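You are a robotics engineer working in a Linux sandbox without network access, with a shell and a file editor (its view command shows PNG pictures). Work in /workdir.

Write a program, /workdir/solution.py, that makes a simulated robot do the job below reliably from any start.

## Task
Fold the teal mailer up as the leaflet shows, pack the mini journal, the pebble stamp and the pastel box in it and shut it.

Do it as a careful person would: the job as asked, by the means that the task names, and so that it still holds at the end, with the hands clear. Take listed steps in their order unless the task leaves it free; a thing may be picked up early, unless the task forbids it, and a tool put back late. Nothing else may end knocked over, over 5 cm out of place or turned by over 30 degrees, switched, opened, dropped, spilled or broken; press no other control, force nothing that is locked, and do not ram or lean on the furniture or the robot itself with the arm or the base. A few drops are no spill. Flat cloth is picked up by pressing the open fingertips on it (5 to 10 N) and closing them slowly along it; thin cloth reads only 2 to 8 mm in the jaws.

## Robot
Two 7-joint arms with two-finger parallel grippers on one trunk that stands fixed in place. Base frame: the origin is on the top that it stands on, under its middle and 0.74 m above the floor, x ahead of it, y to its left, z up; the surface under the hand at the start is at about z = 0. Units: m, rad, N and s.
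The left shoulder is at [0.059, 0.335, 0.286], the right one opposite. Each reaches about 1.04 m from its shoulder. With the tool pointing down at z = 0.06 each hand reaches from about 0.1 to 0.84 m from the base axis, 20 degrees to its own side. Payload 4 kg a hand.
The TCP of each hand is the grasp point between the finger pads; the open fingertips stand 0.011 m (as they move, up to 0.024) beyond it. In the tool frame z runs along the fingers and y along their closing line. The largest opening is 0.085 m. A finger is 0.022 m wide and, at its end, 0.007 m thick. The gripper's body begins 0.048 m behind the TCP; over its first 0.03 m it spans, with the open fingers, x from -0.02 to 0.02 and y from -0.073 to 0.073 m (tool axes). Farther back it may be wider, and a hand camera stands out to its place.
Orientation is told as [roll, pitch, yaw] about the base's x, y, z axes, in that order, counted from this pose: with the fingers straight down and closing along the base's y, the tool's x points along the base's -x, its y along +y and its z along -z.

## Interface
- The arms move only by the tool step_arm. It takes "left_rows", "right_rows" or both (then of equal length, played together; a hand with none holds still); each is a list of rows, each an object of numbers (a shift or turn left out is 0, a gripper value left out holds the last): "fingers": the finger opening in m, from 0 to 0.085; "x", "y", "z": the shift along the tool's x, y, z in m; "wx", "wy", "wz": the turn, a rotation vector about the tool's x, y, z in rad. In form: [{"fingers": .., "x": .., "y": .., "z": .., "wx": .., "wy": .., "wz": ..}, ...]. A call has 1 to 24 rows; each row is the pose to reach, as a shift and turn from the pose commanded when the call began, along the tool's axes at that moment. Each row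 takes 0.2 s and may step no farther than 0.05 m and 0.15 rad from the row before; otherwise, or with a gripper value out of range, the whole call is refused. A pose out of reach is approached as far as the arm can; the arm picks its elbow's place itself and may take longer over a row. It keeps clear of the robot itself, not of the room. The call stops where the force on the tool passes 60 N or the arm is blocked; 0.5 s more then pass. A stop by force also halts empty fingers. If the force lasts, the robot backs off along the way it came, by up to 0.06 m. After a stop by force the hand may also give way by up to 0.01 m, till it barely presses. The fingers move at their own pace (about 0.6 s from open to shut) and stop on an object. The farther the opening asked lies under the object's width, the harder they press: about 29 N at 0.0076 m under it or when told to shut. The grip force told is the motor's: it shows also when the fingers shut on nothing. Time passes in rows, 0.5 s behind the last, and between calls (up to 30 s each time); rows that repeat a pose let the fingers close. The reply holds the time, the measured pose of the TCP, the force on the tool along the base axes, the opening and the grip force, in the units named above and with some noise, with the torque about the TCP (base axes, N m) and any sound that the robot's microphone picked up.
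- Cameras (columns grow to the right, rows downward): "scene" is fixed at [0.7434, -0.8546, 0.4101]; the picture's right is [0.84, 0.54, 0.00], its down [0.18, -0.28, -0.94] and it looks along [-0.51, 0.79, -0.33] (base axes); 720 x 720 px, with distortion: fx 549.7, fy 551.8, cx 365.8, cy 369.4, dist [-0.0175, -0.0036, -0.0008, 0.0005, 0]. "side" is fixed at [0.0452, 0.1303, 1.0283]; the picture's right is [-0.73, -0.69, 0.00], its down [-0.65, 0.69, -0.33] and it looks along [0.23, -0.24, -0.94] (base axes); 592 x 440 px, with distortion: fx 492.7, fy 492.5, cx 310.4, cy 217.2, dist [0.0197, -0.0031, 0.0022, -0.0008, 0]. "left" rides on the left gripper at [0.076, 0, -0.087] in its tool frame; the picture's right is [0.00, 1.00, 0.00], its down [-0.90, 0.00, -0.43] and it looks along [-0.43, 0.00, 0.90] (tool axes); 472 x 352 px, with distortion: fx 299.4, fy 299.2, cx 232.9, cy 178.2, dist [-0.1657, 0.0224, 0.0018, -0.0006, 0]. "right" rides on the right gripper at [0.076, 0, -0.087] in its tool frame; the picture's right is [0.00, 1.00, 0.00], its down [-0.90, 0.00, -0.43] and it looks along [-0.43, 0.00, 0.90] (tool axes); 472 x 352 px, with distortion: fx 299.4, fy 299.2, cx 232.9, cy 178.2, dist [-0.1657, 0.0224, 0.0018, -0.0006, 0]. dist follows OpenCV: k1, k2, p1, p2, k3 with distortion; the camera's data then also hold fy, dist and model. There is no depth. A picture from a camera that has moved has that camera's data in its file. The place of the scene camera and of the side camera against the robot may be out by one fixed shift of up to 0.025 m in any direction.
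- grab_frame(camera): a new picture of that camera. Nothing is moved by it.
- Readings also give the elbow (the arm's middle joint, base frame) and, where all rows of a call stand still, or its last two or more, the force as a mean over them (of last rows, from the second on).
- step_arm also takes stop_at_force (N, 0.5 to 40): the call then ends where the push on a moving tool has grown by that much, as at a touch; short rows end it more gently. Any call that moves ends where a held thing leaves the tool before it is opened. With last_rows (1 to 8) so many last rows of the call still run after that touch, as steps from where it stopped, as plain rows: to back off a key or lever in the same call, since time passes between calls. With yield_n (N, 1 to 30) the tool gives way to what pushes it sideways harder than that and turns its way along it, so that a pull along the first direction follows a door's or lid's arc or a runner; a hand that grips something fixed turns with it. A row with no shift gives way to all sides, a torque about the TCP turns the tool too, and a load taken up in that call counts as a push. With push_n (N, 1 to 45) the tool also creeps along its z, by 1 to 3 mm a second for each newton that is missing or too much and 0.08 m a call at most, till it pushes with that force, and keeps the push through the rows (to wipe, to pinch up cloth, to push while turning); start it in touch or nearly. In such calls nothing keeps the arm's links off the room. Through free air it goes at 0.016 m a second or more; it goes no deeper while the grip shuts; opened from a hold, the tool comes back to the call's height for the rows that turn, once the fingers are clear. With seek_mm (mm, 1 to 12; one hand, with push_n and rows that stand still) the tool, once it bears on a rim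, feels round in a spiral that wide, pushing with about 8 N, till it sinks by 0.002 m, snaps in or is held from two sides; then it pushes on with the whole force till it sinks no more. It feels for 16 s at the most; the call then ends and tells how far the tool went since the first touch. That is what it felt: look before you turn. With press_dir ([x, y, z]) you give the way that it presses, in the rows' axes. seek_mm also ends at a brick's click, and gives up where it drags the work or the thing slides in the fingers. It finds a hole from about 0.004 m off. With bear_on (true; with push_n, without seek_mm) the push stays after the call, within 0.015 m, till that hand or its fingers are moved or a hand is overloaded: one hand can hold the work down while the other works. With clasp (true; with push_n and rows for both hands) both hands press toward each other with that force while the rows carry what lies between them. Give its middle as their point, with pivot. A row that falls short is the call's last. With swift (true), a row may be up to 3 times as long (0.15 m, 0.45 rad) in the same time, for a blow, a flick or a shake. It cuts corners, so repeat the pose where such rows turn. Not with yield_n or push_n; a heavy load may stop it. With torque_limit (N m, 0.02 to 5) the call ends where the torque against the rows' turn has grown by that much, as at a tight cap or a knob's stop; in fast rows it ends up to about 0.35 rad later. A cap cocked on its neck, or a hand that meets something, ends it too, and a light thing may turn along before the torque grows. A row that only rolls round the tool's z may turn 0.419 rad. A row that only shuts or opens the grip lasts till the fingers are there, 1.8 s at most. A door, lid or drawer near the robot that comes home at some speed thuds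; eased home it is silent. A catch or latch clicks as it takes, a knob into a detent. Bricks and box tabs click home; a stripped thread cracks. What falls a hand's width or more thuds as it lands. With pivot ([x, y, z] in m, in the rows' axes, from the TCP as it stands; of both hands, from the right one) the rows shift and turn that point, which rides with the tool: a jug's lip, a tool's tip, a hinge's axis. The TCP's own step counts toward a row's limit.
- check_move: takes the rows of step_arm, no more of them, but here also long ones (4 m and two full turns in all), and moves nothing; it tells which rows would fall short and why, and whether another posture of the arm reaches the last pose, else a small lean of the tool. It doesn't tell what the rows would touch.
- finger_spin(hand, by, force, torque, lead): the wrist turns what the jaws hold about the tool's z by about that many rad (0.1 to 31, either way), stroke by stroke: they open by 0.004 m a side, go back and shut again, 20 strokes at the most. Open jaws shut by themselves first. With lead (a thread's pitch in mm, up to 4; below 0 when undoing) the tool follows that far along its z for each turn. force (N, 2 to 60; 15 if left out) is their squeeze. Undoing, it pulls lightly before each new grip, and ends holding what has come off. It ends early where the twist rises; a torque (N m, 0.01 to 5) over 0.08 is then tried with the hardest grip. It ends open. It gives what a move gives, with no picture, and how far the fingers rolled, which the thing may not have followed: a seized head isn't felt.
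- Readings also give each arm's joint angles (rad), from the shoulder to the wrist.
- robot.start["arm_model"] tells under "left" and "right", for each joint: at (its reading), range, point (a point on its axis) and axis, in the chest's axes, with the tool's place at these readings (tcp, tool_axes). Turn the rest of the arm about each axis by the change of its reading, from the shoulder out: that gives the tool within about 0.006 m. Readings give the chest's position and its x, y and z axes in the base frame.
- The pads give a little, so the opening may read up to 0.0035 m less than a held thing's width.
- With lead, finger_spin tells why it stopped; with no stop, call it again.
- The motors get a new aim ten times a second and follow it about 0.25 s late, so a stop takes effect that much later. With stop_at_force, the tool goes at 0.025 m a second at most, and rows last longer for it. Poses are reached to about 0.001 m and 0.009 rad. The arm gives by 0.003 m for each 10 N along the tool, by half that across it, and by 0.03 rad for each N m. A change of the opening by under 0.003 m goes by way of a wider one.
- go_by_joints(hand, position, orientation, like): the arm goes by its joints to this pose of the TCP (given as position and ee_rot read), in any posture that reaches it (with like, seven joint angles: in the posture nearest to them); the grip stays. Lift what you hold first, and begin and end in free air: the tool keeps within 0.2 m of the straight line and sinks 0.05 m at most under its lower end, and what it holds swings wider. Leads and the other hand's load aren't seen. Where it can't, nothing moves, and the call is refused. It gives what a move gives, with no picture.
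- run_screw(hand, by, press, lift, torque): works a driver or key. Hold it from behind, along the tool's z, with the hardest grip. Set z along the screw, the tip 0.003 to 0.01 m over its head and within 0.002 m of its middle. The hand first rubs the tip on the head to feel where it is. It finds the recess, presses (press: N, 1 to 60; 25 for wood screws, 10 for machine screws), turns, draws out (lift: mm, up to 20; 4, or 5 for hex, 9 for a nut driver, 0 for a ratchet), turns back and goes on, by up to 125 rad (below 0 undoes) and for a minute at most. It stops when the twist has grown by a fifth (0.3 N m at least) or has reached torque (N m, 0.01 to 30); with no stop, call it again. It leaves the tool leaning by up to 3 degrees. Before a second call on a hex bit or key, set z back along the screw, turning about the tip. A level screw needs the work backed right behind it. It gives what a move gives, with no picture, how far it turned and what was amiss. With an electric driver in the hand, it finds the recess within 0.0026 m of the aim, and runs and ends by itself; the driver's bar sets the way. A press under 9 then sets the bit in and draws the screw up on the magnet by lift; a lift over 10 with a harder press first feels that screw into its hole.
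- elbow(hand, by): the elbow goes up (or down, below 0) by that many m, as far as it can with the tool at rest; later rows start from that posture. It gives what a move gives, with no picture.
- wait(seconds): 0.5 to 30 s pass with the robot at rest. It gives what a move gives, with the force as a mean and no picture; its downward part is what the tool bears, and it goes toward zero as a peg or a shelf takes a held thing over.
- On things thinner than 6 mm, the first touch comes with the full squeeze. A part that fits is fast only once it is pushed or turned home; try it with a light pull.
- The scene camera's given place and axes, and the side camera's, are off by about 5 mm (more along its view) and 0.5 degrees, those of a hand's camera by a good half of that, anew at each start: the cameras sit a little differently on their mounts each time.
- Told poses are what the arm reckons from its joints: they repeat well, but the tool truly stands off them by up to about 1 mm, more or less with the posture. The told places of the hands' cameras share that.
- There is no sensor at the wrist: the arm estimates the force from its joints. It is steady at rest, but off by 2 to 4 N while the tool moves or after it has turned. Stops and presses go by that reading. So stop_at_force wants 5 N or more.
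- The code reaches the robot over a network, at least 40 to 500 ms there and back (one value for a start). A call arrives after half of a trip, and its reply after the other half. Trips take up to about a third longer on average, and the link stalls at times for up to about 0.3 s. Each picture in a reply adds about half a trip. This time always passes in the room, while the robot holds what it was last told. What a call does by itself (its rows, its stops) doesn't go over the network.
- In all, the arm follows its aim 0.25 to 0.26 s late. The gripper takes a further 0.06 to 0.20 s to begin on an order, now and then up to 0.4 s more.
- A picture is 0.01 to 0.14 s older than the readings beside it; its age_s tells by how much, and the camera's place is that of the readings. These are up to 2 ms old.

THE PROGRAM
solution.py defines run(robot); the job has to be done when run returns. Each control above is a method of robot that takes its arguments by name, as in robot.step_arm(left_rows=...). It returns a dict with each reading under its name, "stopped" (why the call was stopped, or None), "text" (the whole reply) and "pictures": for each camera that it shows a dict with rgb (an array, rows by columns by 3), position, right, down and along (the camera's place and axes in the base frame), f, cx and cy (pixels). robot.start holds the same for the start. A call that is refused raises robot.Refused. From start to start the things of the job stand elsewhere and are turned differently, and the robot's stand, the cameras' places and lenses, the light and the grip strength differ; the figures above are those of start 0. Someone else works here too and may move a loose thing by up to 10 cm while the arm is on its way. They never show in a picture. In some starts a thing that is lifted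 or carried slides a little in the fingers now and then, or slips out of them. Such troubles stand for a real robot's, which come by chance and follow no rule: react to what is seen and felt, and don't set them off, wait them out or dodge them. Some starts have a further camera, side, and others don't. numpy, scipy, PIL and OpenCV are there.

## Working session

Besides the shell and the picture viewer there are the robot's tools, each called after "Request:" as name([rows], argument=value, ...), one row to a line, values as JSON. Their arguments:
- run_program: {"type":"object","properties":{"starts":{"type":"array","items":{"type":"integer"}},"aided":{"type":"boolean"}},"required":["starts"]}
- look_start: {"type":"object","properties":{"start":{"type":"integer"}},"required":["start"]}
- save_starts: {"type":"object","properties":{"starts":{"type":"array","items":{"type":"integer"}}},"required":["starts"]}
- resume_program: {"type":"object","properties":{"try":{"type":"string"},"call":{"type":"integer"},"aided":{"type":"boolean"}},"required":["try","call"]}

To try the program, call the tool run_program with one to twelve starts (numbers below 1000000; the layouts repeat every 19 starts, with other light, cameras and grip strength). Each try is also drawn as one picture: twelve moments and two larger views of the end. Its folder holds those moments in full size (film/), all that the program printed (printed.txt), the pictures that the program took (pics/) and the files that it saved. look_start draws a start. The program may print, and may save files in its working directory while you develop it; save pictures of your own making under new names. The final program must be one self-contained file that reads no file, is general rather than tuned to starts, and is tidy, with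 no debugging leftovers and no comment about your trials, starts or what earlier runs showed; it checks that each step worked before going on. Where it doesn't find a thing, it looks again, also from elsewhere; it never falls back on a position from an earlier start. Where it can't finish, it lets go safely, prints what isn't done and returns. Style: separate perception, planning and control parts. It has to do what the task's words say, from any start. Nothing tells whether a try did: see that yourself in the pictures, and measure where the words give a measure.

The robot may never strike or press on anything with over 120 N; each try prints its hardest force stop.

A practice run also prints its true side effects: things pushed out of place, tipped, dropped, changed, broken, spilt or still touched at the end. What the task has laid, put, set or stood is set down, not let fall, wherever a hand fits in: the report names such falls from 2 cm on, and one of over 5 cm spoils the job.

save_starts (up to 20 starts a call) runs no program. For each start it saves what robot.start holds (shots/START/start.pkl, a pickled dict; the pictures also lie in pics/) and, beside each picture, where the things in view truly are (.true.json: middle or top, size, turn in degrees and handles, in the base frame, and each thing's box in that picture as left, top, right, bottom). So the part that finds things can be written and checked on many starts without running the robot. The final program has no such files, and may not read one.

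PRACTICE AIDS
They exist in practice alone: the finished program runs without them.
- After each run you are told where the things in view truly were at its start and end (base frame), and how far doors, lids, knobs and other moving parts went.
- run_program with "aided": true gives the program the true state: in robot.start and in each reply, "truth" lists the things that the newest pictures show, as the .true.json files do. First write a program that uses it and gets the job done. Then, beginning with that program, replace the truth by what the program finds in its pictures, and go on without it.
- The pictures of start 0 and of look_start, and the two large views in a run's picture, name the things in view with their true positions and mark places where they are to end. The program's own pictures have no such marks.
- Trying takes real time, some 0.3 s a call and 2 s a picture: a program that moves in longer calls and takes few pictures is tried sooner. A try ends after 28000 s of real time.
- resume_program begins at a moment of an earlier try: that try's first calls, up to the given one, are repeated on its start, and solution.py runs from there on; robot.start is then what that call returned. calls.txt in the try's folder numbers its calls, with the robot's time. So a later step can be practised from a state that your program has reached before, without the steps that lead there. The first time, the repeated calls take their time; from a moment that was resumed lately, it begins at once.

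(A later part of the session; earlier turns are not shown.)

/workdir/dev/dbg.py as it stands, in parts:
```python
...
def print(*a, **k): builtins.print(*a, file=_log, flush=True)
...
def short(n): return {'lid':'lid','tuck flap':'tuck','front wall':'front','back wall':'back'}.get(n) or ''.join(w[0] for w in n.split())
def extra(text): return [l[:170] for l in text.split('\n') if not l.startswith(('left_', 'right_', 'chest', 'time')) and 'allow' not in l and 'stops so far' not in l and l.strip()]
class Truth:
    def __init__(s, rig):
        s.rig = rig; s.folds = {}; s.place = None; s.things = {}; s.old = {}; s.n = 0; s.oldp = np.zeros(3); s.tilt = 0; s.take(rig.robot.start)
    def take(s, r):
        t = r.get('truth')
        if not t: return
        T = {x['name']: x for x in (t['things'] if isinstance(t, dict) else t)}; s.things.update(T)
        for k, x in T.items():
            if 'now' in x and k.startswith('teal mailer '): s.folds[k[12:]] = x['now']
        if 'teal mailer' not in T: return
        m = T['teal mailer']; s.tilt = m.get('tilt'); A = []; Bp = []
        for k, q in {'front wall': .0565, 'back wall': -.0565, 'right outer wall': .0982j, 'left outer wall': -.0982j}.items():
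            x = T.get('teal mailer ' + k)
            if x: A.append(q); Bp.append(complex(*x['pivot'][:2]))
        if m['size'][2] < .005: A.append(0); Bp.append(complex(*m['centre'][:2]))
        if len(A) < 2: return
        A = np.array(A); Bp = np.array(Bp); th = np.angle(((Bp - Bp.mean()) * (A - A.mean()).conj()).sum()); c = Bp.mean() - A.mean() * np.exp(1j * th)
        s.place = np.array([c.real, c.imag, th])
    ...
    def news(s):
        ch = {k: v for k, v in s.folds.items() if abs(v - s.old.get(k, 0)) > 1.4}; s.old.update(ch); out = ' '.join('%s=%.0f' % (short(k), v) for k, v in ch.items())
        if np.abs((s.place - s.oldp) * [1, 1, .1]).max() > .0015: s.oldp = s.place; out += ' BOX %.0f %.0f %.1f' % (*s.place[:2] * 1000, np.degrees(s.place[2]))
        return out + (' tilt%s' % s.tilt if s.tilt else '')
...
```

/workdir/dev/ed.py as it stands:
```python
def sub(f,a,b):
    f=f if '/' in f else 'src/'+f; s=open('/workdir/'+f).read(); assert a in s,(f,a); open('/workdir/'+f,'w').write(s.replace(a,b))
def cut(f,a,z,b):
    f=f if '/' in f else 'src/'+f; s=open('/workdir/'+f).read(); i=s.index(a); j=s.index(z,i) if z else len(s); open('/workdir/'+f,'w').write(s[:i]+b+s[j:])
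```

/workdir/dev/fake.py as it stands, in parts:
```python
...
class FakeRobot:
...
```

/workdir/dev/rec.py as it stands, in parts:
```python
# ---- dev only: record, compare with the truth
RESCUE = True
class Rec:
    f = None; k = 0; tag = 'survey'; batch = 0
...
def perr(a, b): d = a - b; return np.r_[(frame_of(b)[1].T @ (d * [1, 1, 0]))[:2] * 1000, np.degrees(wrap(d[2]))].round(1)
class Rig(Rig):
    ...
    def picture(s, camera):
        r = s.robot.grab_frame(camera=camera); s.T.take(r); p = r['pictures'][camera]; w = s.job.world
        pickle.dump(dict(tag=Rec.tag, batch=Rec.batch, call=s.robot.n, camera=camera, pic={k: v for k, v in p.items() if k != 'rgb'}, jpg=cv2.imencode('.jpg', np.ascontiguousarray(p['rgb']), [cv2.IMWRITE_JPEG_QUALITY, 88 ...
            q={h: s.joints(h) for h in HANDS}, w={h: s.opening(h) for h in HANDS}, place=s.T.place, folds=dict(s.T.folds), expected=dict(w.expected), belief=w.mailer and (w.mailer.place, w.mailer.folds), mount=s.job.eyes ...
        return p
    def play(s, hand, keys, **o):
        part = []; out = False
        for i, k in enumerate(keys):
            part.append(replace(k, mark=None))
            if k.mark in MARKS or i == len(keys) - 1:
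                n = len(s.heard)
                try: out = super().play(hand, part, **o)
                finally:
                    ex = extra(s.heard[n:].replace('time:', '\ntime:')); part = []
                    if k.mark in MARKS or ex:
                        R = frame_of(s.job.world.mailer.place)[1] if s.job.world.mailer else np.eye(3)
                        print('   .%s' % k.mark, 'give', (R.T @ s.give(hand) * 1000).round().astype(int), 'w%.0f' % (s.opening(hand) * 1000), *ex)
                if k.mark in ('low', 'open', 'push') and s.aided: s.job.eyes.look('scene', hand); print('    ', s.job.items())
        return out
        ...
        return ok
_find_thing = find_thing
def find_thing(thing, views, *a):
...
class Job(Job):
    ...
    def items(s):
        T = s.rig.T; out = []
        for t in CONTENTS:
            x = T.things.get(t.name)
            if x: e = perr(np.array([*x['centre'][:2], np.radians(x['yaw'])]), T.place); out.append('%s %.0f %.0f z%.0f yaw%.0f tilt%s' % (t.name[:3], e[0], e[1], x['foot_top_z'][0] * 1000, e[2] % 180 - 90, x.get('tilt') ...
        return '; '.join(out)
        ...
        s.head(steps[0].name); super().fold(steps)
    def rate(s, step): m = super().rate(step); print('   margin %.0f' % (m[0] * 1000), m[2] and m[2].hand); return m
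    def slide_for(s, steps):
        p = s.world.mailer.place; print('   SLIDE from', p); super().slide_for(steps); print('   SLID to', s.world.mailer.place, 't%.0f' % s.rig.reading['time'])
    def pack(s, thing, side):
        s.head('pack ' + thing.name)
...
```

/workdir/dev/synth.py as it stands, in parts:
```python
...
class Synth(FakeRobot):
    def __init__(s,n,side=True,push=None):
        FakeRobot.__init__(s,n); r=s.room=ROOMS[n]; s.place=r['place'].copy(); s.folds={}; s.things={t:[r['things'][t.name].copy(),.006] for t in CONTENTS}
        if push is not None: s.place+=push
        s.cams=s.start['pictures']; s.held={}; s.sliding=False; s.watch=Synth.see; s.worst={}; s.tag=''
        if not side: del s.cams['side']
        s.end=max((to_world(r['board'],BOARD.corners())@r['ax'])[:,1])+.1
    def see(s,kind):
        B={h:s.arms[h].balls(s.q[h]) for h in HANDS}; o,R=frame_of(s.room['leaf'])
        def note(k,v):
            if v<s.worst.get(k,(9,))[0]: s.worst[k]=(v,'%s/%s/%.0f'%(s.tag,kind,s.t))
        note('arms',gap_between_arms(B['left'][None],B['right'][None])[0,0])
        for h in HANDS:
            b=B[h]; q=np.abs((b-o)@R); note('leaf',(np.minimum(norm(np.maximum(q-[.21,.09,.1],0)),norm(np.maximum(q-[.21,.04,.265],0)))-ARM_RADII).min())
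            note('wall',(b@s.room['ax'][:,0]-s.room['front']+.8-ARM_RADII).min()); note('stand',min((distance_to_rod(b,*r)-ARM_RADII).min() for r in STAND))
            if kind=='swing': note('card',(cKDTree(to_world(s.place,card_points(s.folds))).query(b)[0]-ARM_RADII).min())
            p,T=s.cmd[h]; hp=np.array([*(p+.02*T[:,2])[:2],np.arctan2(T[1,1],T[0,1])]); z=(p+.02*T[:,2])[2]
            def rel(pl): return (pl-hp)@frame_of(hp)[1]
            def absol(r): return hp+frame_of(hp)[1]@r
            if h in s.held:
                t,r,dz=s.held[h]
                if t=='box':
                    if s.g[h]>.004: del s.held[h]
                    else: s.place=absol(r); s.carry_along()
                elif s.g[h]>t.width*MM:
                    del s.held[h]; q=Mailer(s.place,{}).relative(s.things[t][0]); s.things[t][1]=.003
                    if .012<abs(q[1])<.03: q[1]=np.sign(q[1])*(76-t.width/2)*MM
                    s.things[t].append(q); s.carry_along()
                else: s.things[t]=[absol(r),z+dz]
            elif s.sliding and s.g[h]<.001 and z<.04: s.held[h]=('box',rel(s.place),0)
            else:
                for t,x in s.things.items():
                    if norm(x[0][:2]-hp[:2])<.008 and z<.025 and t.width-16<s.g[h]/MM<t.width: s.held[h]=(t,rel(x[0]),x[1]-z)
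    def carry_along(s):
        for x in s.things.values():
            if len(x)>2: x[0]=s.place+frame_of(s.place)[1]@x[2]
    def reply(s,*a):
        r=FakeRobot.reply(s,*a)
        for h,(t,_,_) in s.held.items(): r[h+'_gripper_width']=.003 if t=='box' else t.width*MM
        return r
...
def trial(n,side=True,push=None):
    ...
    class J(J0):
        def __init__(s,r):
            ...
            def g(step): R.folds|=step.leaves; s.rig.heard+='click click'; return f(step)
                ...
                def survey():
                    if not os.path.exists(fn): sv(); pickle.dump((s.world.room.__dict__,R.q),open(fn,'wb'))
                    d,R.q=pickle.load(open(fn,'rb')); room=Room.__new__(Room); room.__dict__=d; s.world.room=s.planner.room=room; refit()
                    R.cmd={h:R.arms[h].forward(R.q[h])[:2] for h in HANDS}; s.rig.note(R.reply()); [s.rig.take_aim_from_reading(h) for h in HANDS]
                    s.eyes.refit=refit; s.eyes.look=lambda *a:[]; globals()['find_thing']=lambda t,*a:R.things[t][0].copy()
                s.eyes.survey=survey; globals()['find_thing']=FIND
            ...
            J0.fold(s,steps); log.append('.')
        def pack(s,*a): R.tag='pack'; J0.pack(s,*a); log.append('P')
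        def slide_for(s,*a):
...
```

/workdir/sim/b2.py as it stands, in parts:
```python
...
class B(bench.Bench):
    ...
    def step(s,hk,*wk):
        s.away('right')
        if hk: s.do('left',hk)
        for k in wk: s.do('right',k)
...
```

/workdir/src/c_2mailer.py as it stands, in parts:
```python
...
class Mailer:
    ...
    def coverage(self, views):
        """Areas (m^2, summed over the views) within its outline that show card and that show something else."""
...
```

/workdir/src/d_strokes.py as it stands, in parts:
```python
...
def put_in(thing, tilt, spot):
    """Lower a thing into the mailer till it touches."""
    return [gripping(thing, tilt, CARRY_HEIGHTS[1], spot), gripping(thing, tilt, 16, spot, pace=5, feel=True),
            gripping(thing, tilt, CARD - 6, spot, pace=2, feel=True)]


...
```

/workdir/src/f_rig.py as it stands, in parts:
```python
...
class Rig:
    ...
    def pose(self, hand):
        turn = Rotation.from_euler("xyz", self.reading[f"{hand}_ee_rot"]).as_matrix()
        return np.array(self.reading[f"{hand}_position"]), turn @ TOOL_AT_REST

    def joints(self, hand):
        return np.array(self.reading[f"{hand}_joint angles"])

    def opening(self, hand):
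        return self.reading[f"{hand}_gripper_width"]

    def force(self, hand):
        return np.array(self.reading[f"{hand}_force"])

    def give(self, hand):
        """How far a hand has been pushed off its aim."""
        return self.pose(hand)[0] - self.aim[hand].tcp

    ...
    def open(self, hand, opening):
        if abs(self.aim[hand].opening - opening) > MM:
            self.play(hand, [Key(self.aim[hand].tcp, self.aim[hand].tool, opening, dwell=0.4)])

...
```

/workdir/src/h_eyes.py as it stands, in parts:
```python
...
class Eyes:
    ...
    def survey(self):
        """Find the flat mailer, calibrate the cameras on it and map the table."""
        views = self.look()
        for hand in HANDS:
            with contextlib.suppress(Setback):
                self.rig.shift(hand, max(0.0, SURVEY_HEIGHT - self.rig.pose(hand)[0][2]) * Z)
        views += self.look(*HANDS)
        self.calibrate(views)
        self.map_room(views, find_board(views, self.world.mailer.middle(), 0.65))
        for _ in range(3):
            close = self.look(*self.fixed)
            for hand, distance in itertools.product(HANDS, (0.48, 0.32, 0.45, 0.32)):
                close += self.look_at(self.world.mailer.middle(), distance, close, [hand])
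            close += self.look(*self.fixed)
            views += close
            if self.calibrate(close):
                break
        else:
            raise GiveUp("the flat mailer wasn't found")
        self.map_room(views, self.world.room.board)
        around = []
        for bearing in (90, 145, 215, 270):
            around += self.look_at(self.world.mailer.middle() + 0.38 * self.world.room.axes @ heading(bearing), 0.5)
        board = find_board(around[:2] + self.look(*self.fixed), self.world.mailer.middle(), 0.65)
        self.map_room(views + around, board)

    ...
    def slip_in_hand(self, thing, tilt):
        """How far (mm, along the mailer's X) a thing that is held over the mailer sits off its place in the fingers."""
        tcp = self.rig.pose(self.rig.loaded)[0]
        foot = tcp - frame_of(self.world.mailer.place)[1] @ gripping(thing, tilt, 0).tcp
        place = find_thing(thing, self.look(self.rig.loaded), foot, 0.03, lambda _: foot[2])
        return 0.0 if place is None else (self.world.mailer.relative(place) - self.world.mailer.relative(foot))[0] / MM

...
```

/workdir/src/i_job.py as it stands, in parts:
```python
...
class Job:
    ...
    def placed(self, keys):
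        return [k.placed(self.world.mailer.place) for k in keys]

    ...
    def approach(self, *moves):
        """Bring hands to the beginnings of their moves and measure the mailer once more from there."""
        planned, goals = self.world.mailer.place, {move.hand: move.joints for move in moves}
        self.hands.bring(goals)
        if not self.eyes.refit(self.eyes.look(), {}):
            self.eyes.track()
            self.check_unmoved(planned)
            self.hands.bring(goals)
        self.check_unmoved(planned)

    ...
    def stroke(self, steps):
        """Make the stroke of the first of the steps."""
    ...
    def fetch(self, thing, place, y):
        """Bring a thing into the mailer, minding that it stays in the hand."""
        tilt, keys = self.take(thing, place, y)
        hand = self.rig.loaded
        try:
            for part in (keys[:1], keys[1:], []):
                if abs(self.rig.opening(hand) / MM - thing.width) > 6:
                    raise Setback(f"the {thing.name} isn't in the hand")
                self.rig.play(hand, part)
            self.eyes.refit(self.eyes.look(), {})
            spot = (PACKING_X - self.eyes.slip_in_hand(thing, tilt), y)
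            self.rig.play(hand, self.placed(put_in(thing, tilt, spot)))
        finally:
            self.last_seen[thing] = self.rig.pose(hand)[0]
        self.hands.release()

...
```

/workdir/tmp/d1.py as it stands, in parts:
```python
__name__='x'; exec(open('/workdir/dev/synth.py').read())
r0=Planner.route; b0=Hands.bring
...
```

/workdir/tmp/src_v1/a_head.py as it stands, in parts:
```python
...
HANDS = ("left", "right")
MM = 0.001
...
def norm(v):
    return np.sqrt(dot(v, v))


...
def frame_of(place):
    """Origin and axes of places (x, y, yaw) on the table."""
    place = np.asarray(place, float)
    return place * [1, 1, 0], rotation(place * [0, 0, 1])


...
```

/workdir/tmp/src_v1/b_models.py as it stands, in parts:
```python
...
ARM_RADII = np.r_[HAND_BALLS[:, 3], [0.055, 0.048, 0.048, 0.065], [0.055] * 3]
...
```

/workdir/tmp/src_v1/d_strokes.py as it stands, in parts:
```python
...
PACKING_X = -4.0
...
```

```bash
cd /workdir && python3 - <<'E'
exec(open('dev/ed.py').read())
f='i_job.py'
cut(f,'''            self.eyes.refit(self.eyes.look(), {})
            spot =''','''        finally:''','''            for _ in range(3):
                self.eyes.refit(self.eyes.look(), {})
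                keys = self.placed(put_in(thing, tilt, (PACKING_X - self.eyes.slip_in_hand(thing, tilt), y)))
                self.rig.play(hand, keys)
                if self.rig.pose(hand)[0][2] < keys[1].tcp[2] + thing.height * MM:
                    break
                self.rig.play(hand, keys[:1])
''')
f='dev/synth.py'
sub(f,'''                    if .012<abs(q[1])<.03: q[1]=np.sign(q[1])*(76-t.width/2)*MM
''','')
sub(f,'''        def pack(s,*a)''','''        def stroke(s,steps):
            J0.stroke(s,steps)
            for t,x in R.things.items():
                if steps[0].name=='push the %s aside'%t.name: x[2][1]=np.sign(x[2][1])*(76-t.width/2)*MM; R.carry_along()
        def rate(s,step):
            m=J0.rate(s,step)
            if step.in_line and m[1] and log: log.append('(%d L%d)'%(m[0]*1000,abs(m[1].keys[-1].tcp[1]-m[2].keys[0].tcp[1])*1000))
            return m
        def pack(s,*a)''')
sub(f,'''        r=FakeRobot.reply(s,*a)
''','''        r=FakeRobot.reply(s,*a); r['left_force']=r['right_force']=[0,0,0]
''')
sub(f,"s.eyes.look=lambda *a:[];","s.eyes.look=lambda *a:[]; globals()['TELLING_AREA']=-1;")
f='dev/rec.py'
sub(f,'RESCUE = True\n','')
cut(f,'    def play(s','_find_thing =','''    def play(s, hand, keys):
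        part = []; out = False
        for i, k in enumerate(keys):
            part.append(replace(k, mark=None))
            if k.mark in MARKS or i == len(keys) - 1:
                s.heard = ''
                try: out = super().play(hand, part)
                finally:
                    ex = extra(s.heard.replace('time:', '\\ntime:')); part = []; s.heard = ''
                    if k.mark in MARKS or ex or k.push or k.feel:
                        R = frame_of(s.job.world.mailer.place)[1] if s.job.world.mailer else np.eye(3); g = (R.T @ s.give(hand) * 1000).round().astype(int)
                        if k.push and not ex: print('   H%.0f/%d' % (s.force(hand)[2], g[2]))
                        else: print('   .%s' % (k.mark or ''), 'give', g, 'w%.0f' % (s.opening(hand) * 1000), *(['z%.0f' % (s.pose(hand)[0][2] * 1000)] if k.feel else []), *ex)
                if out: break
        return out
MARKS = ('in', 'lift', 'shut')
class Hands(Hands):
    def release(s):
        if s.rig.aided: JOB.eyes.look(s.rig.loaded); print('    ', JOB.items())
        super().release()
class Eyes(Eyes):
    def look(s, *c): Rec.batch += 1; s.rig.T.fresh = set() if not c else s.rig.T.fresh; return super().look(*c)
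    def look_at(s, *a): v = super().look_at(*a); Rec.tag != 'survey' and print('   L' if v else '   NOVIEW'); return v
    def compare(s, tag):
        T = s.rig.T; m = s.world.mailer
        if not s.rig.aided:
            moved = norm((m.place - T.oldp) * [1, 1, .1]) > .005; T.oldp = m.place if moved else T.oldp
            return print('  ', tag, 'd%.1f' % (m.doubt * 1000), '|', 'BOX %.0f %.0f %.1f' % (*m.place[:2] * 1000, np.degrees(m.place[2])) if moved else '')
        print('  ', tag, perr(m.place, T.place), 'd%.1f' % (m.doubt * 1000), *['%s:%.0f/%.0f' % (short(k), m.folds[k], v) for k, v in T.folds.items() if k in T.fresh and abs(m.folds.get(k, 0) - v) > 10], '|', T.news())
    def refit(s, views, folds, changed=()):
        ok = super().refit(views, folds, changed); c = s.world.mailer.coverage(views); s.compare('fit%s %.2f' % ('' if ok else ' BAD', c[1] / (c[0] + 1e-9))); return ok
    def calibrate(s, views):
        ok = super().calibrate(views); print('calibrate', ok, len(views), s.rig.aided and perr(s.world.mailer.place, s.rig.T.place), {k[:2]: (v * 1000).round(1) for k, v in s.mounts.items()}); return ok
    def shows_fold(s, step):
        ok = super().shows_fold(step); c, a = next(iter(step.leaves.items())); T = s.rig.T
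        print('   VERDICT', ok, '%.0f' % s.world.mailer.folds[c], 'true', T.folds.get(c))
        if c in T.fresh and ok != (T.folds.get(c, 0) >= a - step.shortfall): print('   MISMATCH')
        return ok
''')
sub(f,'''    def rate(s, step): m = super().rate(step); print('   margin %.0f' % (m[0] * 1000), m[2] and m[2].hand); return m''','''    def rate(s, step):
        m = super().rate(step); print('   margin %.0f' % (m[0] * 1000), m[2] and m[2].hand)
        if step.in_line and m[1]: print('   lever%.0f' % (abs(m[1].keys[-1].tcp[1] - m[2].keys[0].tcp[1]) * 1000))
        return m''')
sub(f,'''folds=dict(s.T.folds),''','''folds=dict(s.T.folds), fresh=set(s.T.fresh), loaded=s.loaded,''')
f='dev/dbg.py'
sub(f,"s.rig = rig; s.folds = {};","s.rig = rig; s.fresh = set(); s.folds = {};")
sub(f,"s.folds[k[12:]] = x['now']","s.folds[k[12:]] = x['now']; s.fresh.add(k[12:])")
E
export OMP_NUM_THREADS=1 OPENBLAS_NUM_THREADS=1; (QUICK=1 timeout 560 python3 dev/synth.py 0 2 3 4 5 6 7 8 9 > tmp/a.txt 2>&1 &  QUICK=1 timeout 560 python3 dev/synth.py 10 11 12 13 14 15 16 17 18 > tmp/b.txt 2>&1; wait); cat tmp/a.txt tmp/b.txt | sed 's/<The mailer is folded, packed and shut.>/OK/; s/survey 0s \[0. 0. 0.\]//' | cut -c1-300
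```

```text
0 survey 102s [0. 0. 0.](27 L11).(27 L5)......[0.07 14]..............PPP.OK sim 929s cpu 68s {}
2 survey 84s [0. 0. 0.](29 L5).(-2 L16)[0.13 -49](28 L11)....[0.01 12]...[0.14 -123]...........[0.03 -7]..PPP.OK sim 1034s cpu 73s {'leaf': (-21, 'square the front wall/row/660')}
3 survey 96s [0. 0. 0.](27 L15).[0.08 8](15 L3)....................PPP.OK sim 962s cpu 61s {}
4 (17 L43).(-57 L18)[0.10 -50](27 L11)....[0.19 -17]....[0.28 52]..........[0.05 23]..PPP.OK sim 933s cpu 35s {'leaf': (-11, 'shut the lid/row/908')}
5 survey 111s [0. 0. 0.](27 L14).(-7 L1)[0.07 -15](27 L12).......[0.02 8]..........[0.03 0]...PPP.OK sim 1030s cpu 69s {}
6 (29 L0).(-31 L10)[0.09 35](28 L11).....[0.19 51]...[0.17 41].........[0.10 8]...PPP.OK sim 944s cpu 29s {'leaf': (-11, 'prise the tuck flap/swing/15')}
7 survey 84s [0. 0. 0.](27 L16).(29 L5).[0.04 -20]....[0.07 -22]...[0.00 0]<Attempt 1 failed: no free way for the hands>[0.00 0]<Attempt 2 failed: no free way for the hands>[0.00 0]<Attempt 3 failed: no free way for the hands>[0.00 0]<Attempt 4 failed: no free way for the hands>[0.00 0]<Attempt 5 fa
8 survey 96s [0. 0. 0.](27 L12).(-21 L94)[0.03 -31](29 L3)....................PPP.OK sim 924s cpu 63s {}
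9 survey 114s [0. 0. 0.](27 L14).(27 L16).[0.14 -16]......[0.05 9].....[0.02 -8]......[0.02 5]..PPP.OK sim 1023s cpu 68s {'leaf': (-6, 'prise the tuck flap/row/155')}
10 survey 86s [0. 0. 0.](29 L5).(-5 L16)[0.09 -48](28 L11)....[0.04 -1]...[0.13 73].....[0.10 -39]........PPP.OK sim 1047s cpu 80s {}
11 survey 88s [0. 0. 0.](27 L15).(-12 L89)[0.08 33](29 L3)....................PPP.OK sim 960s cpu 68s {}
12 survey 85s [0. 0. 0.](27 L10).(27 L12)..[0.16 32]................[0.01 2]..PPP.OK sim 987s cpu 64s {}
13 survey 100s [0. 0. 0.](27 L11).(11 L94)......[0.05 28]...........[0.07 -13]...PPP.OK sim 976s cpu 63s {}
14 survey 90s [0. 0. 0.](27 L11).(15 L0)....................PPP.OK sim 977s cpu 64s {}
15 survey 85s [0. 0. 0.](27 L13).[0.06 32](29 L3)............[0.01 0]........PPP.OK sim 950s cpu 64s {}
16 survey 90s [0. 0. 0.](27 L14).(29 L0)...[0.10 -30]...[0.08 155]...........[0.04 -13]...PPP.OK sim 990s cpu 66s {'card': (-3, 'crease the front wall/swing/227')}
17 survey 103s [0. 0. 0.](28 L11).(27 L11).....[0.07 0]...............PPP.OK sim 943s cpu 59s {}
```

```bash
cd /workdir && python3 - <<'E'
exec(open('dev/ed.py').read())
f='dev/synth.py'
sub(f,"q=np.abs((b-o)@R); note('leaf',(np.minimum(norm(np.maximum(q-[.21,.09,.1],0)),norm(np.maximum(q-[.21,.04,.265],0)))-ARM_RADII).min())","note('leaf',(s.leaf.query(b)[0]-ARM_RADII).min())")
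sub(f,"        s.end=max(","""        o,R=frame_of(r['leaf']); f=R[:,1]*np.sign(R[:,1]@r['ax'][:,0]); s.leaf=cKDTree([o+a*R[:,0]+(y0+(-.055-y0)*t)*f+.265*t*Z for a in np.linspace(-.21,.21,30) for t in np.linspace(0,1,25) for y0 in(.096,-.096)])
        s.end=max(""")
E
cat > tmp/t1.py <<'E'
__name__='x'
exec(open('/workdir/dev/synth.py').read())
B=Hands.bring
def bring(s,goals):
    try: return B(s,goals)
    except Setback:
        pickle.dump((goals,{h:s.rig.joints(h) for h in HANDS},s.world.mailer.place,s.world.mailer.folds),open('/workdir/tmp/fail.pkl','wb')); raise SystemExit
Hands.bring=bring
for i in range(4): trial(7)
E
export OMP_NUM_THREADS=1 OPENBLAS_NUM_THREADS=1; rm -f tmp/fail.pkl; QUICK=1 python3 tmp/t1.py | cut -c1-250; ls tmp/fail.pkl
```

```text
7 survey 0s [0. 0. 0.](27 L16).(29 L5).[0.12 1]....[0.10 85]...[0.25 63]............PPP.<The mailer is folded, packed and shut.> sim 948s cpu 27s {}
7 survey 0s [0. 0. 0.](27 L16).(29 L5).[0.05 -17]....[0.09 -24]...[0.12 0]..........[0.05 5]..PP[0.07 5]P.<The mailer is folded, packed and shut.> sim 969s cpu 29s {'card': (3, 'fold the left lid wing/swing/631')}
7 survey 0s [0. 0. 0.](27 L16).(29 L5).[0.07 -10]....[0.03 -35]...[0.15 4]..........[0.12 26]..PPP.<The mailer is folded, packed and shut.> sim 949s cpu 27s {}
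7 survey 0s [0. 0. 0.](27 L16).(29 L5).[0.05 -17]....[0.09 -21]...[0.10 -5]..........[0.11 14]..PPP.<The mailer is folded, packed and shut.> sim 956s cpu 28s {}ls: cannot access 'tmp/fail.pkl': No such file or directory
```

```bash
cd /workdir && cat > dev/mass.py <<'E'
"""endless QUICK trials; dumps states of failures to tmp/fail"""
__name__='x'
exec(open('/workdir/dev/synth.py').read()); cv2.setNumThreads(1); os.makedirs('/workdir/tmp/fail',exist_ok=True)
B=Hands.bring; LAST=[None]
def bring(s,goals):
    try: return B(s,goals)
    except Setback: LAST[0]=(goals,{h:s.rig.joints(h) for h in HANDS}); raise
Hands.bring=bring
for rep in range(int(sys.argv[1])):
    for n in map(int,sys.argv[2:]) if sys.argv[2:] else range(19):
        R=trial(n)
        if R.folds.get('lid')!=90: pickle.dump((n,LAST[0],R.place,R.folds,R.tag,R.things and {t.name:x for t,x in R.things.items()}),open('/workdir/tmp/fail/%d_%d.pkl'%(n,time.time()%1e5),'wb'))
E
export OMP_NUM_THREADS=1 OPENBLAS_NUM_THREADS=1; timeout 500 python3 dev/synth.py 17 | cut -c1-300; (QUICK=1 nohup nice -n 19 python3 dev/mass.py 4 > tmp/mass.txt 2>&1 &) ; dev/mk dev/rec.py
```

```text
17 survey 103s [-0.1  0.   0. ](28 L11).(27 L11).....[0.06 -1]...............PPP.<The mailer is folded, packed and shut.> sim 1042s cpu 105s {}
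```

Request:
run_program(starts=[38,58,79,99,121,141,162,182,202,222,244,265], aided=true)

```text
start 38: the program ran to its end; ended at 1156 s after 680 calls; force stops 0; side effects: none; picture: runs/022_start38/film.png
truly, at the start (base frame, m): teal mailer middle [0.308, -0.208, 0.002], turned 67.0 degrees; mini journal middle [0.22, 0.233, 0.015], turned 69.0 degrees; teal mailer inside top [0.304, -0.207, 0.003], turned 67.0 degrees; pebble stamp middle [0.317, 0.19, 0.016], turned 60.0 degrees; pastel box middle [0.404, 0.144, 0.015], turned 68.0 degrees; teal mailer right front ear middle [0.434, -0.131, 0.002], turned to -0.0 degrees (shut 90.0, open 0.0); teal mailer front wall middle [0.389, -0.242, 0.002], turned to 0.0 degrees (shut 90.0, open 0.0); teal mailer right outer wall middle [0.358, -0.088, 0.002], turned to -0.0 degrees (shut 90.0, open 0.0); teal mailer right wall top middle [0.372, -0.056, 0.002], turned to 0.0 degrees (shut 90.0, open 0.0); teal mailer right inner wall middle [0.385, -0.025, 0.002], turned to 0.0 degrees (shut 90.0, open 0.0); teal mailer right back ear middle [0.274, -0.064, 0.002], turned to 0.0 degrees (shut 90.0, open 0.0); teal mailer back wall middle [0.227, -0.174, 0.002], turned to -0.0 degrees (shut 90.0, open 0.0); teal mailer left front ear middle [0.342, -0.352, 0.002], turned to -0.0 degrees (shut 90.0, open 0.0); narrow walnut board middle [0.307, 0.192, 0.003], turned 65.0 degrees; teal mailer left outer wall middle [0.258, -0.328, 0.002], turned to -0.0 degrees (shut 90.0, open 0.0); teal mailer left wall top middle [0.245, -0.361, 0.002], turned to 0.0 degrees (shut 90.0, open 0.0)
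truly, at the end (base frame, m): teal mailer middle [0.382, -0.274, 0.002], turned 85.0 degrees; teal mailer left wall top middle [0.373, -0.369, 0.064], turned to 92.0 degrees (shut 90.0, open 0.0); teal mailer lid middle [0.381, -0.274, 0.062], turned to 91.2 degrees (shut 90.0, open 0.0); teal mailer left lid wing middle [0.373, -0.36, 0.039], turned to 91.9 degrees (shut 90.0, open 0.0); teal mailer left inner wall middle [0.374, -0.365, 0.033], turned to 87.3 degrees (shut 90.0, open 0.0); teal mailer left front ear middle [0.405, -0.372, 0.032], turned to 89.6 degrees (shut 90.0, open 0.0); teal mailer right wall top middle [0.39, -0.179, 0.064], turned to 92.2 degrees (shut 90.0, open 0.0); teal mailer left outer wall middle [0.373, -0.372, 0.033], turned to 89.6 degrees (shut 90.0, open 0.0); teal mailer front wall middle [0.438, -0.279, 0.033], turned to 89.0 degrees (shut 90.0, open 0.0); teal mailer tuck flap middle [0.435, -0.279, 0.032], turned to 88.4 degrees (shut 90.0, open 0.0); teal mailer back wall middle [0.326, -0.269, 0.033], turned to 91.2 degrees (shut 90.0, open 0.0); teal mailer right lid wing middle [0.388, -0.188, 0.039], turned to 91.4 degrees (shut 90.0, open 0.0); teal mailer right inner wall middle [0.389, -0.183, 0.033], turned to 87.1 degrees (shut 90.0, open 0.0); teal mailer right outer wall middle [0.39, -0.176, 0.033], turned to 89.6 degrees (shut 90.0, open 0.0); narrow walnut board middle [0.307, 0.192, 0.003], turned 65.0 degrees
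truly, parts that move: teal mailer right front ear turns from 90 (shut) to 0 (open) degrees: -0 at the start, -71.3 to 155.7 on the way, 89.5 at the end; teal mailer front wall turns from 90 (shut) to 0 (open) degrees: 0 at the start, 0 to 160.5 on the way, 89 at the end; teal mailer right outer wall turns from 90 (shut) to 0 (open) degrees: -0 at the start, -0.2 to 90.6 on the way, 89.6 at the end; teal mailer right wall top turns from 90 (shut) to 0 (open) degrees: 0 at the start, -1.6 to 98.6 on the way, 92.2 at the end; teal mailer right inner wall turns from 90 (shut) to 0 (open) degrees: 0 at the start, -0.5 to 109.2 on the way, 87.1 at the end; teal mailer right back ear turns from 90 (shut) to 0 (open) degrees: 0 at the start, -75.1 to 148.6 on the way, 89.5 at the end; teal mailer back wall turns from 90 (shut) to 0 (open) degrees: -0 at the start, -0.1 to 160.1 on the way, 91.2 at the end; teal mailer left front ear turns from 90 (shut) to 0 (open) degrees: -0 at the start, -71.3 to 155.8 on the way, 89.6 at the end

start 58: the program ran to its end; ended at 1114 s after 549 calls; force stops 6, the hardest at 60 N; side effects: none; picture: runs/022_start58/film.png
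truly, at the start (base frame, m): teal mailer middle [0.144, -0.129, 0.002], turned 83.0 degrees; mini journal middle [0.404, 0.225, 0.015], turned -11.0 degrees; teal mailer inside top [0.14, -0.129, 0.003], turned 83.0 degrees; pebble stamp middle [0.378, 0.123, 0.016], turned -20.0 degrees; pastel box middle [0.348, 0.029, 0.015], turned -12.0 degrees; narrow walnut board middle [0.379, 0.133, 0.003], turned -15.0 degrees; teal mailer front wall middle [0.232, -0.14, 0.002], turned to 0.0 degrees (shut 90.0, open 0.0); teal mailer left front ear middle [0.216, -0.259, 0.002], turned to -0.0 degrees (shut 90.0, open 0.0); teal mailer right front ear middle [0.245, -0.021, 0.002], turned to -0.0 degrees (shut 90.0, open 0.0); teal mailer left outer wall middle [0.129, -0.259, 0.002], turned to -0.0 degrees (shut 90.0, open 0.0); teal mailer left wall top middle [0.125, -0.293, 0.002], turned to 0.0 degrees (shut 90.0, open 0.0); teal mailer right outer wall middle [0.16, 0.0, 0.002], turned to -0.0 degrees (shut 90.0, open 0.0); teal mailer left inner wall middle [0.121, -0.327, 0.002], turned to 0.0 degrees (shut 90.0, open 0.0); teal mailer right wall top middle [0.164, 0.034, 0.002], turned to 0.0 degrees (shut 90.0, open 0.0); teal mailer right inner wall middle [0.168, 0.068, 0.002], turned to 0.0 degrees (shut 90.0, open 0.0)
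truly, at the end (base frame, m): teal mailer middle [0.253, -0.094, 0.002], turned 138.0 degrees; mini journal middle [0.404, 0.225, 0.015], turned -11.0 degrees; teal mailer inside top [0.25, -0.097, 0.003], turned 138.0 degrees; pebble stamp middle [0.378, 0.123, 0.016], turned -20.0 degrees; pastel box middle [0.348, 0.029, 0.015], turned -12.0 degrees; teal mailer left lid wing middle [0.254, -0.26, 0.096], turned to 0.6 degrees (shut 90.0, open 0.0); teal mailer left inner wall middle [0.335, -0.167, 0.072], turned to 68.0 degrees (shut 90.0, open 0.0); teal mailer left wall top middle [0.356, -0.185, 0.055], turned to 33.5 degrees (shut 90.0, open 0.0); teal mailer tuck flap middle [0.135, -0.227, 0.157], turned to 17.4 degrees (shut 90.0, open 0.0); teal mailer left back ear middle [0.295, -0.193, 0.039], turned to 85.7 degrees (shut 90.0, open 0.0); teal mailer left outer wall middle [0.341, -0.172, 0.026], turned to 51.8 degrees (shut 90.0, open 0.0); teal mailer lid middle [0.171, -0.186, 0.096], turned to -23.5 degrees (shut 90.0, open 0.0); teal mailer left front ear middle [0.345, -0.133, 0.033], turned to 90.7 degrees (shut 90.0, open 0.0); narrow walnut board middle [0.379, 0.133, 0.003], turned -15.0 degrees; teal mailer back wall middle [0.207, -0.146, 0.03], turned to 65.6 degrees (shut 90.0, open 0.0); teal mailer front wall middle [0.291, -0.051, 0.033], turned to 87.8 degrees (shut 90.0, open 0.0)
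truly, parts that move: teal mailer front wall turns from 90 (shut) to 0 (open) degrees: 0 at the start, 0 to 161.1 on the way, 87.8 at the end; teal mailer left front ear turns from 90 (shut) to 0 (open) degrees: -0 at the start, -73.3 to 154.1 on the way, 90.7 at the end; teal mailer right front ear turns from 90 (shut) to 0 (open) degrees: -0 at the start, -73.3 to 155.5 on the way, 91.3 at the end; teal mailer left outer wall turns from 90 (shut) to 0 (open) degrees: -0 at the start, -0.6 to 90.5 on the way, 51.8 at the end; teal mailer left wall top turns from 90 (shut) to 0 (open) degrees: 0 at the start, -1.9 to 60.3 on the way, 33.5 at the end; teal mailer right outer wall turns from 90 (shut) to 0 (open) degrees: -0 at the start, -0 to 0.9 on the way, 0.5 at the end; teal mailer left inner wall turns from 90 (shut) to 0 (open) degrees: 0 at the start, 0 to 111.8 on the way, 68 at the end; teal mailer right wall top turns from 90 (shut) to 0 (open) degrees: 0 at the start, -0.4 to 0 on the way, -0.4 at the end

start 79: the program ran to its end; ended at 1391 s after 748 calls; force stops 0; side effects: none; picture: runs/022_start79/film.png
truly, at the start (base frame, m): teal mailer middle [0.339, 0.326, 0.002], turned 92.0 degrees; mini journal middle [0.165, 0.582, 0.015], turned 159.0 degrees; teal mailer inside top [0.335, 0.326, 0.003], turned 92.0 degrees; pebble stamp middle [0.208, 0.679, 0.016], turned 150.0 degrees; pastel box middle [0.252, 0.767, 0.015], turned 158.0 degrees; teal mailer left inner wall middle [0.346, 0.127, 0.002], turned to 0.0 degrees (shut 90.0, open 0.0); teal mailer left wall top middle [0.345, 0.162, 0.002], turned to 0.0 degrees (shut 90.0, open 0.0); teal mailer left outer wall middle [0.343, 0.197, 0.002], turned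 to -0.0 degrees (shut 90.0, open 0.0); teal mailer left front ear middle [0.43, 0.21, 0.002], turned to -0.0 degrees (shut 90.0, open 0.0); teal mailer left back ear middle [0.256, 0.204, 0.002], turned to 0.0 degrees (shut 90.0, open 0.0); narrow walnut board middle [0.205, 0.669, 0.003], turned 155.0 degrees; teal mailer left lid wing middle [0.168, 0.21, 0.002], turned to 0.0 degrees (shut 90.0, open 0.0); teal mailer front wall middle [0.427, 0.329, 0.002], turned to 0.0 degrees (shut 90.0, open 0.0); teal mailer back wall middle [0.251, 0.323, 0.002], turned to -0.0 degrees (shut 90.0, open 0.0); teal mailer lid middle [0.165, 0.32, 0.002], turned to -0.0 degrees (shut 90.0, open 0.0)
truly, at the end (base frame, m): teal mailer middle [0.387, 0.204, 0.002], turned 101.0 degrees; teal mailer right wall top middle [0.369, 0.297, 0.064], turned to 92.0 degrees (shut 90.0, open 0.0); teal mailer lid middle [0.387, 0.204, 0.062], turned to 91.2 degrees (shut 90.0, open 0.0); teal mailer right lid wing middle [0.37, 0.287, 0.039], turned to 94.4 degrees (shut 90.0, open 0.0); teal mailer right outer wall middle [0.369, 0.3, 0.033], turned to 89.6 degrees (shut 90.0, open 0.0); teal mailer right inner wall middle [0.37, 0.293, 0.033], turned to 87.4 degrees (shut 90.0, open 0.0); teal mailer front wall middle [0.443, 0.214, 0.033], turned to 89.0 degrees (shut 90.0, open 0.0); teal mailer tuck flap middle [0.44, 0.214, 0.032], turned to 88.4 degrees (shut 90.0, open 0.0); teal mailer back wall middle [0.332, 0.193, 0.033], turned to 91.2 degrees (shut 90.0, open 0.0); teal mailer left wall top middle [0.405, 0.11, 0.065], turned to 87.4 degrees (shut 90.0, open 0.0); teal mailer left inner wall middle [0.404, 0.114, 0.034], turned to 91.9 degrees (shut 90.0, open 0.0);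 teal mailer left outer wall middle [0.406, 0.107, 0.033], turned to 89.6 degrees (shut 90.0, open 0.0)
truly, parts that move: teal mailer left inner wall turns from 90 (shut) to 0 (open) degrees: 0 at the start, -0.1 to 102.9 on the way, 91.9 at the end; teal mailer left wall top turns from 90 (shut) to 0 (open) degrees: 0 at the start, -2.6 to 88.5 on the way, 87.4 at the end; teal mailer left outer wall turns from 90 (shut) to 0 (open) degrees: -0 at the start, -0.2 to 91.3 on the way, 89.6 at the end; teal mailer left front ear turns from 90 (shut) to 0 (open) degrees: -0 at the start, -69.4 to 154.1 on the way, 89.5 at the end; teal mailer left back ear turns from 90 (shut) to 0 (open) degrees: 0 at the start, -74.9 to 150 on the way, 89.5 at the end; teal mailer left lid wing turns from 90 (shut) to 0 (open) degrees: 0 at the start, 0 to 154.1 on the way, 91.3 at the end; teal mailer front wall turns from 90 (shut) to 0 (open) degrees: 0 at the start, 0 to 160 on the way, 89 at the end; teal mailer back wall turns from 90 (shut) to 0 (open) degrees: -0 at the start, -0 to 160 on the way, 91.2 at the end

start 99: the program ran to its end; ended at 1612 s after 762 calls; force stops 0; side effects: none; picture: runs/022_start99/film.png
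truly, at the start (base frame, m): teal mailer middle [0.208, -0.259, 0.002], turned -35.0 degrees; mini journal middle [0.643, -0.475, 0.015], turned -81.0 degrees; teal mailer inside top [0.21, -0.256, 0.003], turned -35.0 degrees; pebble stamp middle [0.538, -0.487, 0.016], turned -90.0 degrees; pastel box middle [0.44, -0.491, 0.015], turned -82.0 degrees; leaflet middle [0.466, 0.074, 0.133], turned -43.0 degrees; teal mailer tuck flap middle [0.354, -0.048, 0.002], turned to -0.0 degrees (shut 90.0, open 0.0); narrow walnut board middle [0.547, -0.484, 0.003], turned -85.0 degrees; teal mailer lid middle [0.307, -0.116, 0.002], turned to -0.0 degrees (shut 90.0, open 0.0); teal mailer right inner wall middle [0.371, -0.373, 0.002], turned to 0.0 degrees (shut 90.0, open 0.0); teal mailer right lid wing middle [0.398, -0.178, 0.002], turned to 0.0 degrees (shut 90.0, open 0.0); teal mailer right wall top middle [0.343, -0.353, 0.002], turned to 0.0 degrees (shut 90.0, open 0.0); teal mailer right front ear middle [0.257, -0.399, 0.002], turned to -0.0 degrees (shut 90.0, open 0.0); teal mailer left lid wing middle [0.216, -0.053, 0.002], turned to 0.0 degrees (shut 90.0, open 0.0); teal mailer right outer wall middle [0.315, -0.333, 0.002], turned to -0.0 degrees (shut 90.0, open 0.0); teal mailer back wall middle [0.258, -0.187, 0.002], turned to -0.0 degrees (shut 90.0, open 0.0)
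truly, at the end (base frame, m): teal mailer middle [0.444, -0.205, 0.002], turned 131.0 degrees; leaflet middle [0.466, 0.074, 0.133], turned -43.0 degrees; teal mailer left wall top middle [0.507, -0.276, 0.065], turned to 90.1 degrees (shut 90.0, open 0.0); teal mailer lid middle [0.441, -0.208, 0.062], turned to 95.1 degrees (shut 90.0, open 0.0); teal mailer left lid wing middle [0.497, -0.273, 0.039], turned to 92.7 degrees (shut 90.0, open 0.0); teal mailer back wall middle [0.401, -0.243, 0.033], turned to 87.3 degrees (shut 90.0, open 0.0); teal mailer left outer wall middle [0.509, -0.279, 0.033], turned to 89.5 degrees (shut 90.0, open 0.0); teal mailer right wall top middle [0.382, -0.133, 0.064], turned to 92.8 degrees (shut 90.0, open 0.0); teal mailer tuck flap middle [0.483, -0.171, 0.032], turned to 84.1 degrees (shut 90.0, open 0.0); teal mailer right lid wing middle [0.383, -0.143, 0.039], turned to 90.5 degrees (shut 90.0, open 0.0); teal mailer front wall middle [0.487, -0.167, 0.033], turned to 89.7 degrees (shut 90.0, open 0.0); teal mailer right inner wall middle [0.384, -0.136, 0.033], turned to 86.6 degrees (shut 90.0, open 0.0); teal mailer right outer wall middle [0.38, -0.131, 0.033], turned to 89.6 degrees (shut 90.0, open 0.0); narrow walnut board middle [0.547, -0.484, 0.003], turned -85.0 degrees
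truly, parts that move: teal mailer tuck flap turns from 90 (shut) to 0 (open) degrees: -0 at the start, -9.4 to 102.9 on the way, 84.1 at the end; teal mailer lid turns from 90 (shut) to 0 (open) degrees: -0 at the start, -70.2 to 95.2 on the way, 95.1 at the end; teal mailer right inner wall turns from 90 (shut) to 0 (open) degrees: 0 at the start, -0.1 to 108.5 on the way, 86.6 at the end; teal mailer right lid wing turns from 90 (shut) to 0 (open) degrees: 0 at the start, 0 to 152.7 on the way, 90.5 at the end; teal mailer right wall top turns from 90 (shut) to 0 (open) degrees: 0 at the start, -2.3 to 95.6 on the way, 92.8 at the end; teal mailer right front ear turns from 90 (shut) to 0 (open) degrees: -0 at the start, -73.2 to 152.3 on the way, 89.5 at the end; teal mailer left lid wing turns from 90 (shut) to 0 (open) degrees: 0 at the start, -0.2 to 156.1 on the way, 92.7 at the end; teal mailer right outer wall turns from 90 (shut) to 0 (open) degrees: -0 at the start, -0.2 to 90.6 on the way, 89.6 at the end

start 121: the program ran to its end; ended at 545 s after 271 calls; force stops 5, the hardest at 60 N; side effects: none; picture: runs/022_start121/film.png
truly, at the start (base frame, m): teal mailer middle [0.256, -0.434, 0.002], turned -27.0 degrees; mini journal middle [0.58, -0.495, 0.015], turned 102.0 degrees; teal mailer inside top [0.257, -0.431, 0.003], turned -27.0 degrees; pebble stamp middle [0.685, -0.478, 0.016], turned 93.0 degrees; pastel box middle [0.782, -0.468, 0.015], turned 101.0 degrees; teal mailer right back ear middle [0.402, -0.412, 0.002], turned to 0.0 degrees (shut 90.0, open 0.0); teal mailer right wall top middle [0.402, -0.51, 0.002], turned to 0.0 degrees (shut 90.0, open 0.0); teal mailer right outer wall middle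 [0.371, -0.494, 0.002], turned to -0.0 degrees (shut 90.0, open 0.0); teal mailer right inner wall middle [0.433, -0.526, 0.002], turned to 0.0 degrees (shut 90.0, open 0.0); leaflet middle [0.57, -0.063, 0.133], turned -54.0 degrees; teal mailer right lid wing middle [0.434, -0.33, 0.002], turned to 0.0 degrees (shut 90.0, open 0.0); teal mailer right front ear middle [0.323, -0.566, 0.002], turned to -0.0 degrees (shut 90.0, open 0.0); teal mailer back wall middle [0.296, -0.356, 0.002], turned to -0.0 degrees (shut 90.0, open 0.0); teal mailer lid middle [0.335, -0.279, 0.002], turned to -0.0 degrees (shut 90.0, open 0.0); teal mailer front wall middle [0.215, -0.512, 0.002], turned to 0.0 degrees (shut 90.0, open 0.0); teal mailer tuck flap middle [0.373, -0.206, 0.002], turned to -0.0 degrees (shut 90.0, open 0.0)
truly, at the end (base frame, m): teal mailer middle [0.29, -0.466, 0.002], turned -15.0 degrees; mini journal middle [0.587, -0.508, 0.015], turned 106.0 degrees; teal mailer inside top [0.291, -0.463, 0.003], turned -15.0 degrees; pebble stamp middle [0.691, -0.485, 0.016], turned 96.0 degrees; pastel box middle [0.788, -0.47, 0.015], turned 104.0 degrees; teal mailer tuck flap middle [0.344, -0.264, 0.129], turned to 20.1 degrees (shut 90.0, open 0.0); teal mailer right lid wing middle [0.435, -0.348, 0.073], turned to 0.1 degrees (shut 90.0, open 0.0); teal mailer lid middle [0.329, -0.321, 0.072], turned to 0.1 degrees (shut 90.0, open 0.0); teal mailer left lid wing middle [0.222, -0.292, 0.073], turned to 0.5 degrees (shut 90.0, open 0.0); teal mailer right back ear middle [0.427, -0.419, 0.02], turned to 0.1 degrees (shut 90.0, open 0.0); teal mailer back wall middle [0.311, -0.387, 0.021], turned to 36.9 degrees (shut 90.0, open 0.0); teal mailer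 right outer wall middle [0.416, -0.5, 0.002], turned to 0.4 degrees (shut 90.0, open 0.0); teal mailer right wall top middle [0.45, -0.508, 0.002], turned to 0.4 degrees (shut 90.0, open 0.0); teal mailer left back ear middle [0.195, -0.358, 0.02], turned to 0.1 degrees (shut 90.0, open 0.0); leaflet middle [0.57, -0.063, 0.133], turned -54.0 degrees; teal mailer right inner wall middle [0.483, -0.517, 0.003], turned to 0.4 degrees (shut 90.0, open 0.0)
truly, parts that move: teal mailer right back ear turns from 90 (shut) to 0 (open) degrees: 0 at the start, 0 to 0.1 on the way, 0.1 at the end; teal mailer right wall top turns from 90 (shut) to 0 (open) degrees: 0 at the start, 0 to 0.4 on the way, 0.4 at the end; teal mailer right outer wall turns from 90 (shut) to 0 (open) degrees: -0 at the start, -0 to 0.5 on the way, 0.4 at the end; teal mailer right inner wall turns from 90 (shut) to 0 (open) degrees: 0 at the start, 0 to 0.4 on the way, 0.4 at the end; teal mailer right lid wing turns from 90 (shut) to 0 (open) degrees: 0 at the start, 0 to 0.2 on the way, 0.1 at the end; teal mailer right front ear turns from 90 (shut) to 0 (open) degrees: -0 at the start, -0 to -0 on the way, -0 at the end; teal mailer back wall turns from 90 (shut) to 0 (open) degrees: -0 at the start, -0 to 95.4 on the way, 36.9 at the end; teal mailer lid turns from 90 (shut) to 0 (open) degrees: -0 at the start, -0.8 to 6.7 on the way, 0.1 at the end

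start 141: the program ran to its end; ended at 1054 s after 457 calls; force stops 3, the hardest at 66 N; side effects: swap box on the floor; picture: runs/022_start141/film.png
truly, at the start (base frame, m): teal mailer middle [0.388, -0.19, 0.002], turned 115.0 degrees; mini journal middle [0.319, 0.313, 0.015], turned 14.0 degrees; teal mailer inside top [0.384, -0.192, 0.003], turned 115.0 degrees; pebble stamp middle [0.338, 0.209, 0.016], turned 5.0 degrees; pastel box middle [0.351, 0.112, 0.015], turned 13.0 degrees; teal mailer front wall middle [0.468, -0.153, 0.002], turned to 0.0 degrees (shut 90.0, open 0.0); teal mailer right front ear middle [0.417, -0.045, 0.002], turned to -0.0 degrees (shut 90.0, open 0.0); teal mailer right outer wall middle [0.334, -0.072, 0.002], turned to -0.0 degrees (shut 90.0, open 0.0); teal mailer left front ear middle [0.517, -0.263, 0.002], turned to -0.0 degrees (shut 90.0, open 0.0); teal mailer right wall top middle [0.319, -0.04, 0.002], turned to 0.0 degrees (shut 90.0, open 0.0); teal mailer back wall middle [0.308, -0.227, 0.002], turned to -0.0 degrees (shut 90.0, open 0.0); narrow walnut board middle [0.335, 0.219, 0.003], turned 10.0 degrees; teal mailer left outer wall middle [0.442, -0.308, 0.002], turned to -0.0 degrees (shut 90.0, open 0.0); teal mailer right back ear middle [0.259, -0.117, 0.002], turned to 0.0 degrees (shut 90.0, open 0.0); teal mailer right inner wall middle [0.305, -0.009, 0.002], turned to 0.0 degrees (shut 90.0, open 0.0); teal mailer left wall top middle [0.457, -0.34, 0.002], turned to 0.0 degrees (shut 90.0, open 0.0)
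truly, at the end (base frame, m): teal mailer middle [0.534, -0.758, -0.738], turned -146.0 degrees; mini journal middle [0.319, 0.313, 0.015], turned 14.0 degrees; teal mailer inside top [0.536, -0.761, -0.737], turned -146.0 degrees; pebble stamp middle [0.338, 0.209, 0.016], turned 5.0 degrees; pastel box middle [0.351, 0.112, 0.015], turned 13.0 degrees; narrow walnut board middle [0.335, 0.219, 0.003], turned 10.0 degrees
truly, parts that move: teal mailer front wall turns from 90 (shut) to 0 (open) degrees: 0 at the start, 0 to 155.1 on the way, 86.1 at the end; teal mailer right front ear turns from 90 (shut) to 0 (open) degrees: -0 at the start, -51.8 to 153.9 on the way, 89.9 at the end; teal mailer right outer wall turns from 90 (shut) to 0 (open) degrees: -0 at the start, -0.2 to 25.8 on the way, 11.1 at the end; teal mailer left front ear turns from 90 (shut) to 0 (open) degrees: -0 at the start, -51.8 to -0 on the way, -22.7 at the end; teal mailer right wall top turns from 90 (shut) to 0 (open) degrees: 0 at the start, -0.3 to 1.6 on the way, 0.2 at the end; teal mailer back wall turns from 90 (shut) to 0 (open) degrees: -0 at the start, -22.2 to 94.3 on the way, -5.6 at the end; teal mailer left outer wall turns from 90 (shut) to 0 (open) degrees: -0 at the start, -0 to 1.3 on the way, -0 at the end; teal mailer right back ear turns from 90 (shut) to 0 (open) degrees: 0 at the start, 0 to 133.6 on the way, 78.6 at the end

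start 162: the program ran to its end; ended at 389 s after 182 calls; force stops 1, the hardest at 60 N; side effects: none; picture: runs/022_start162/film.png
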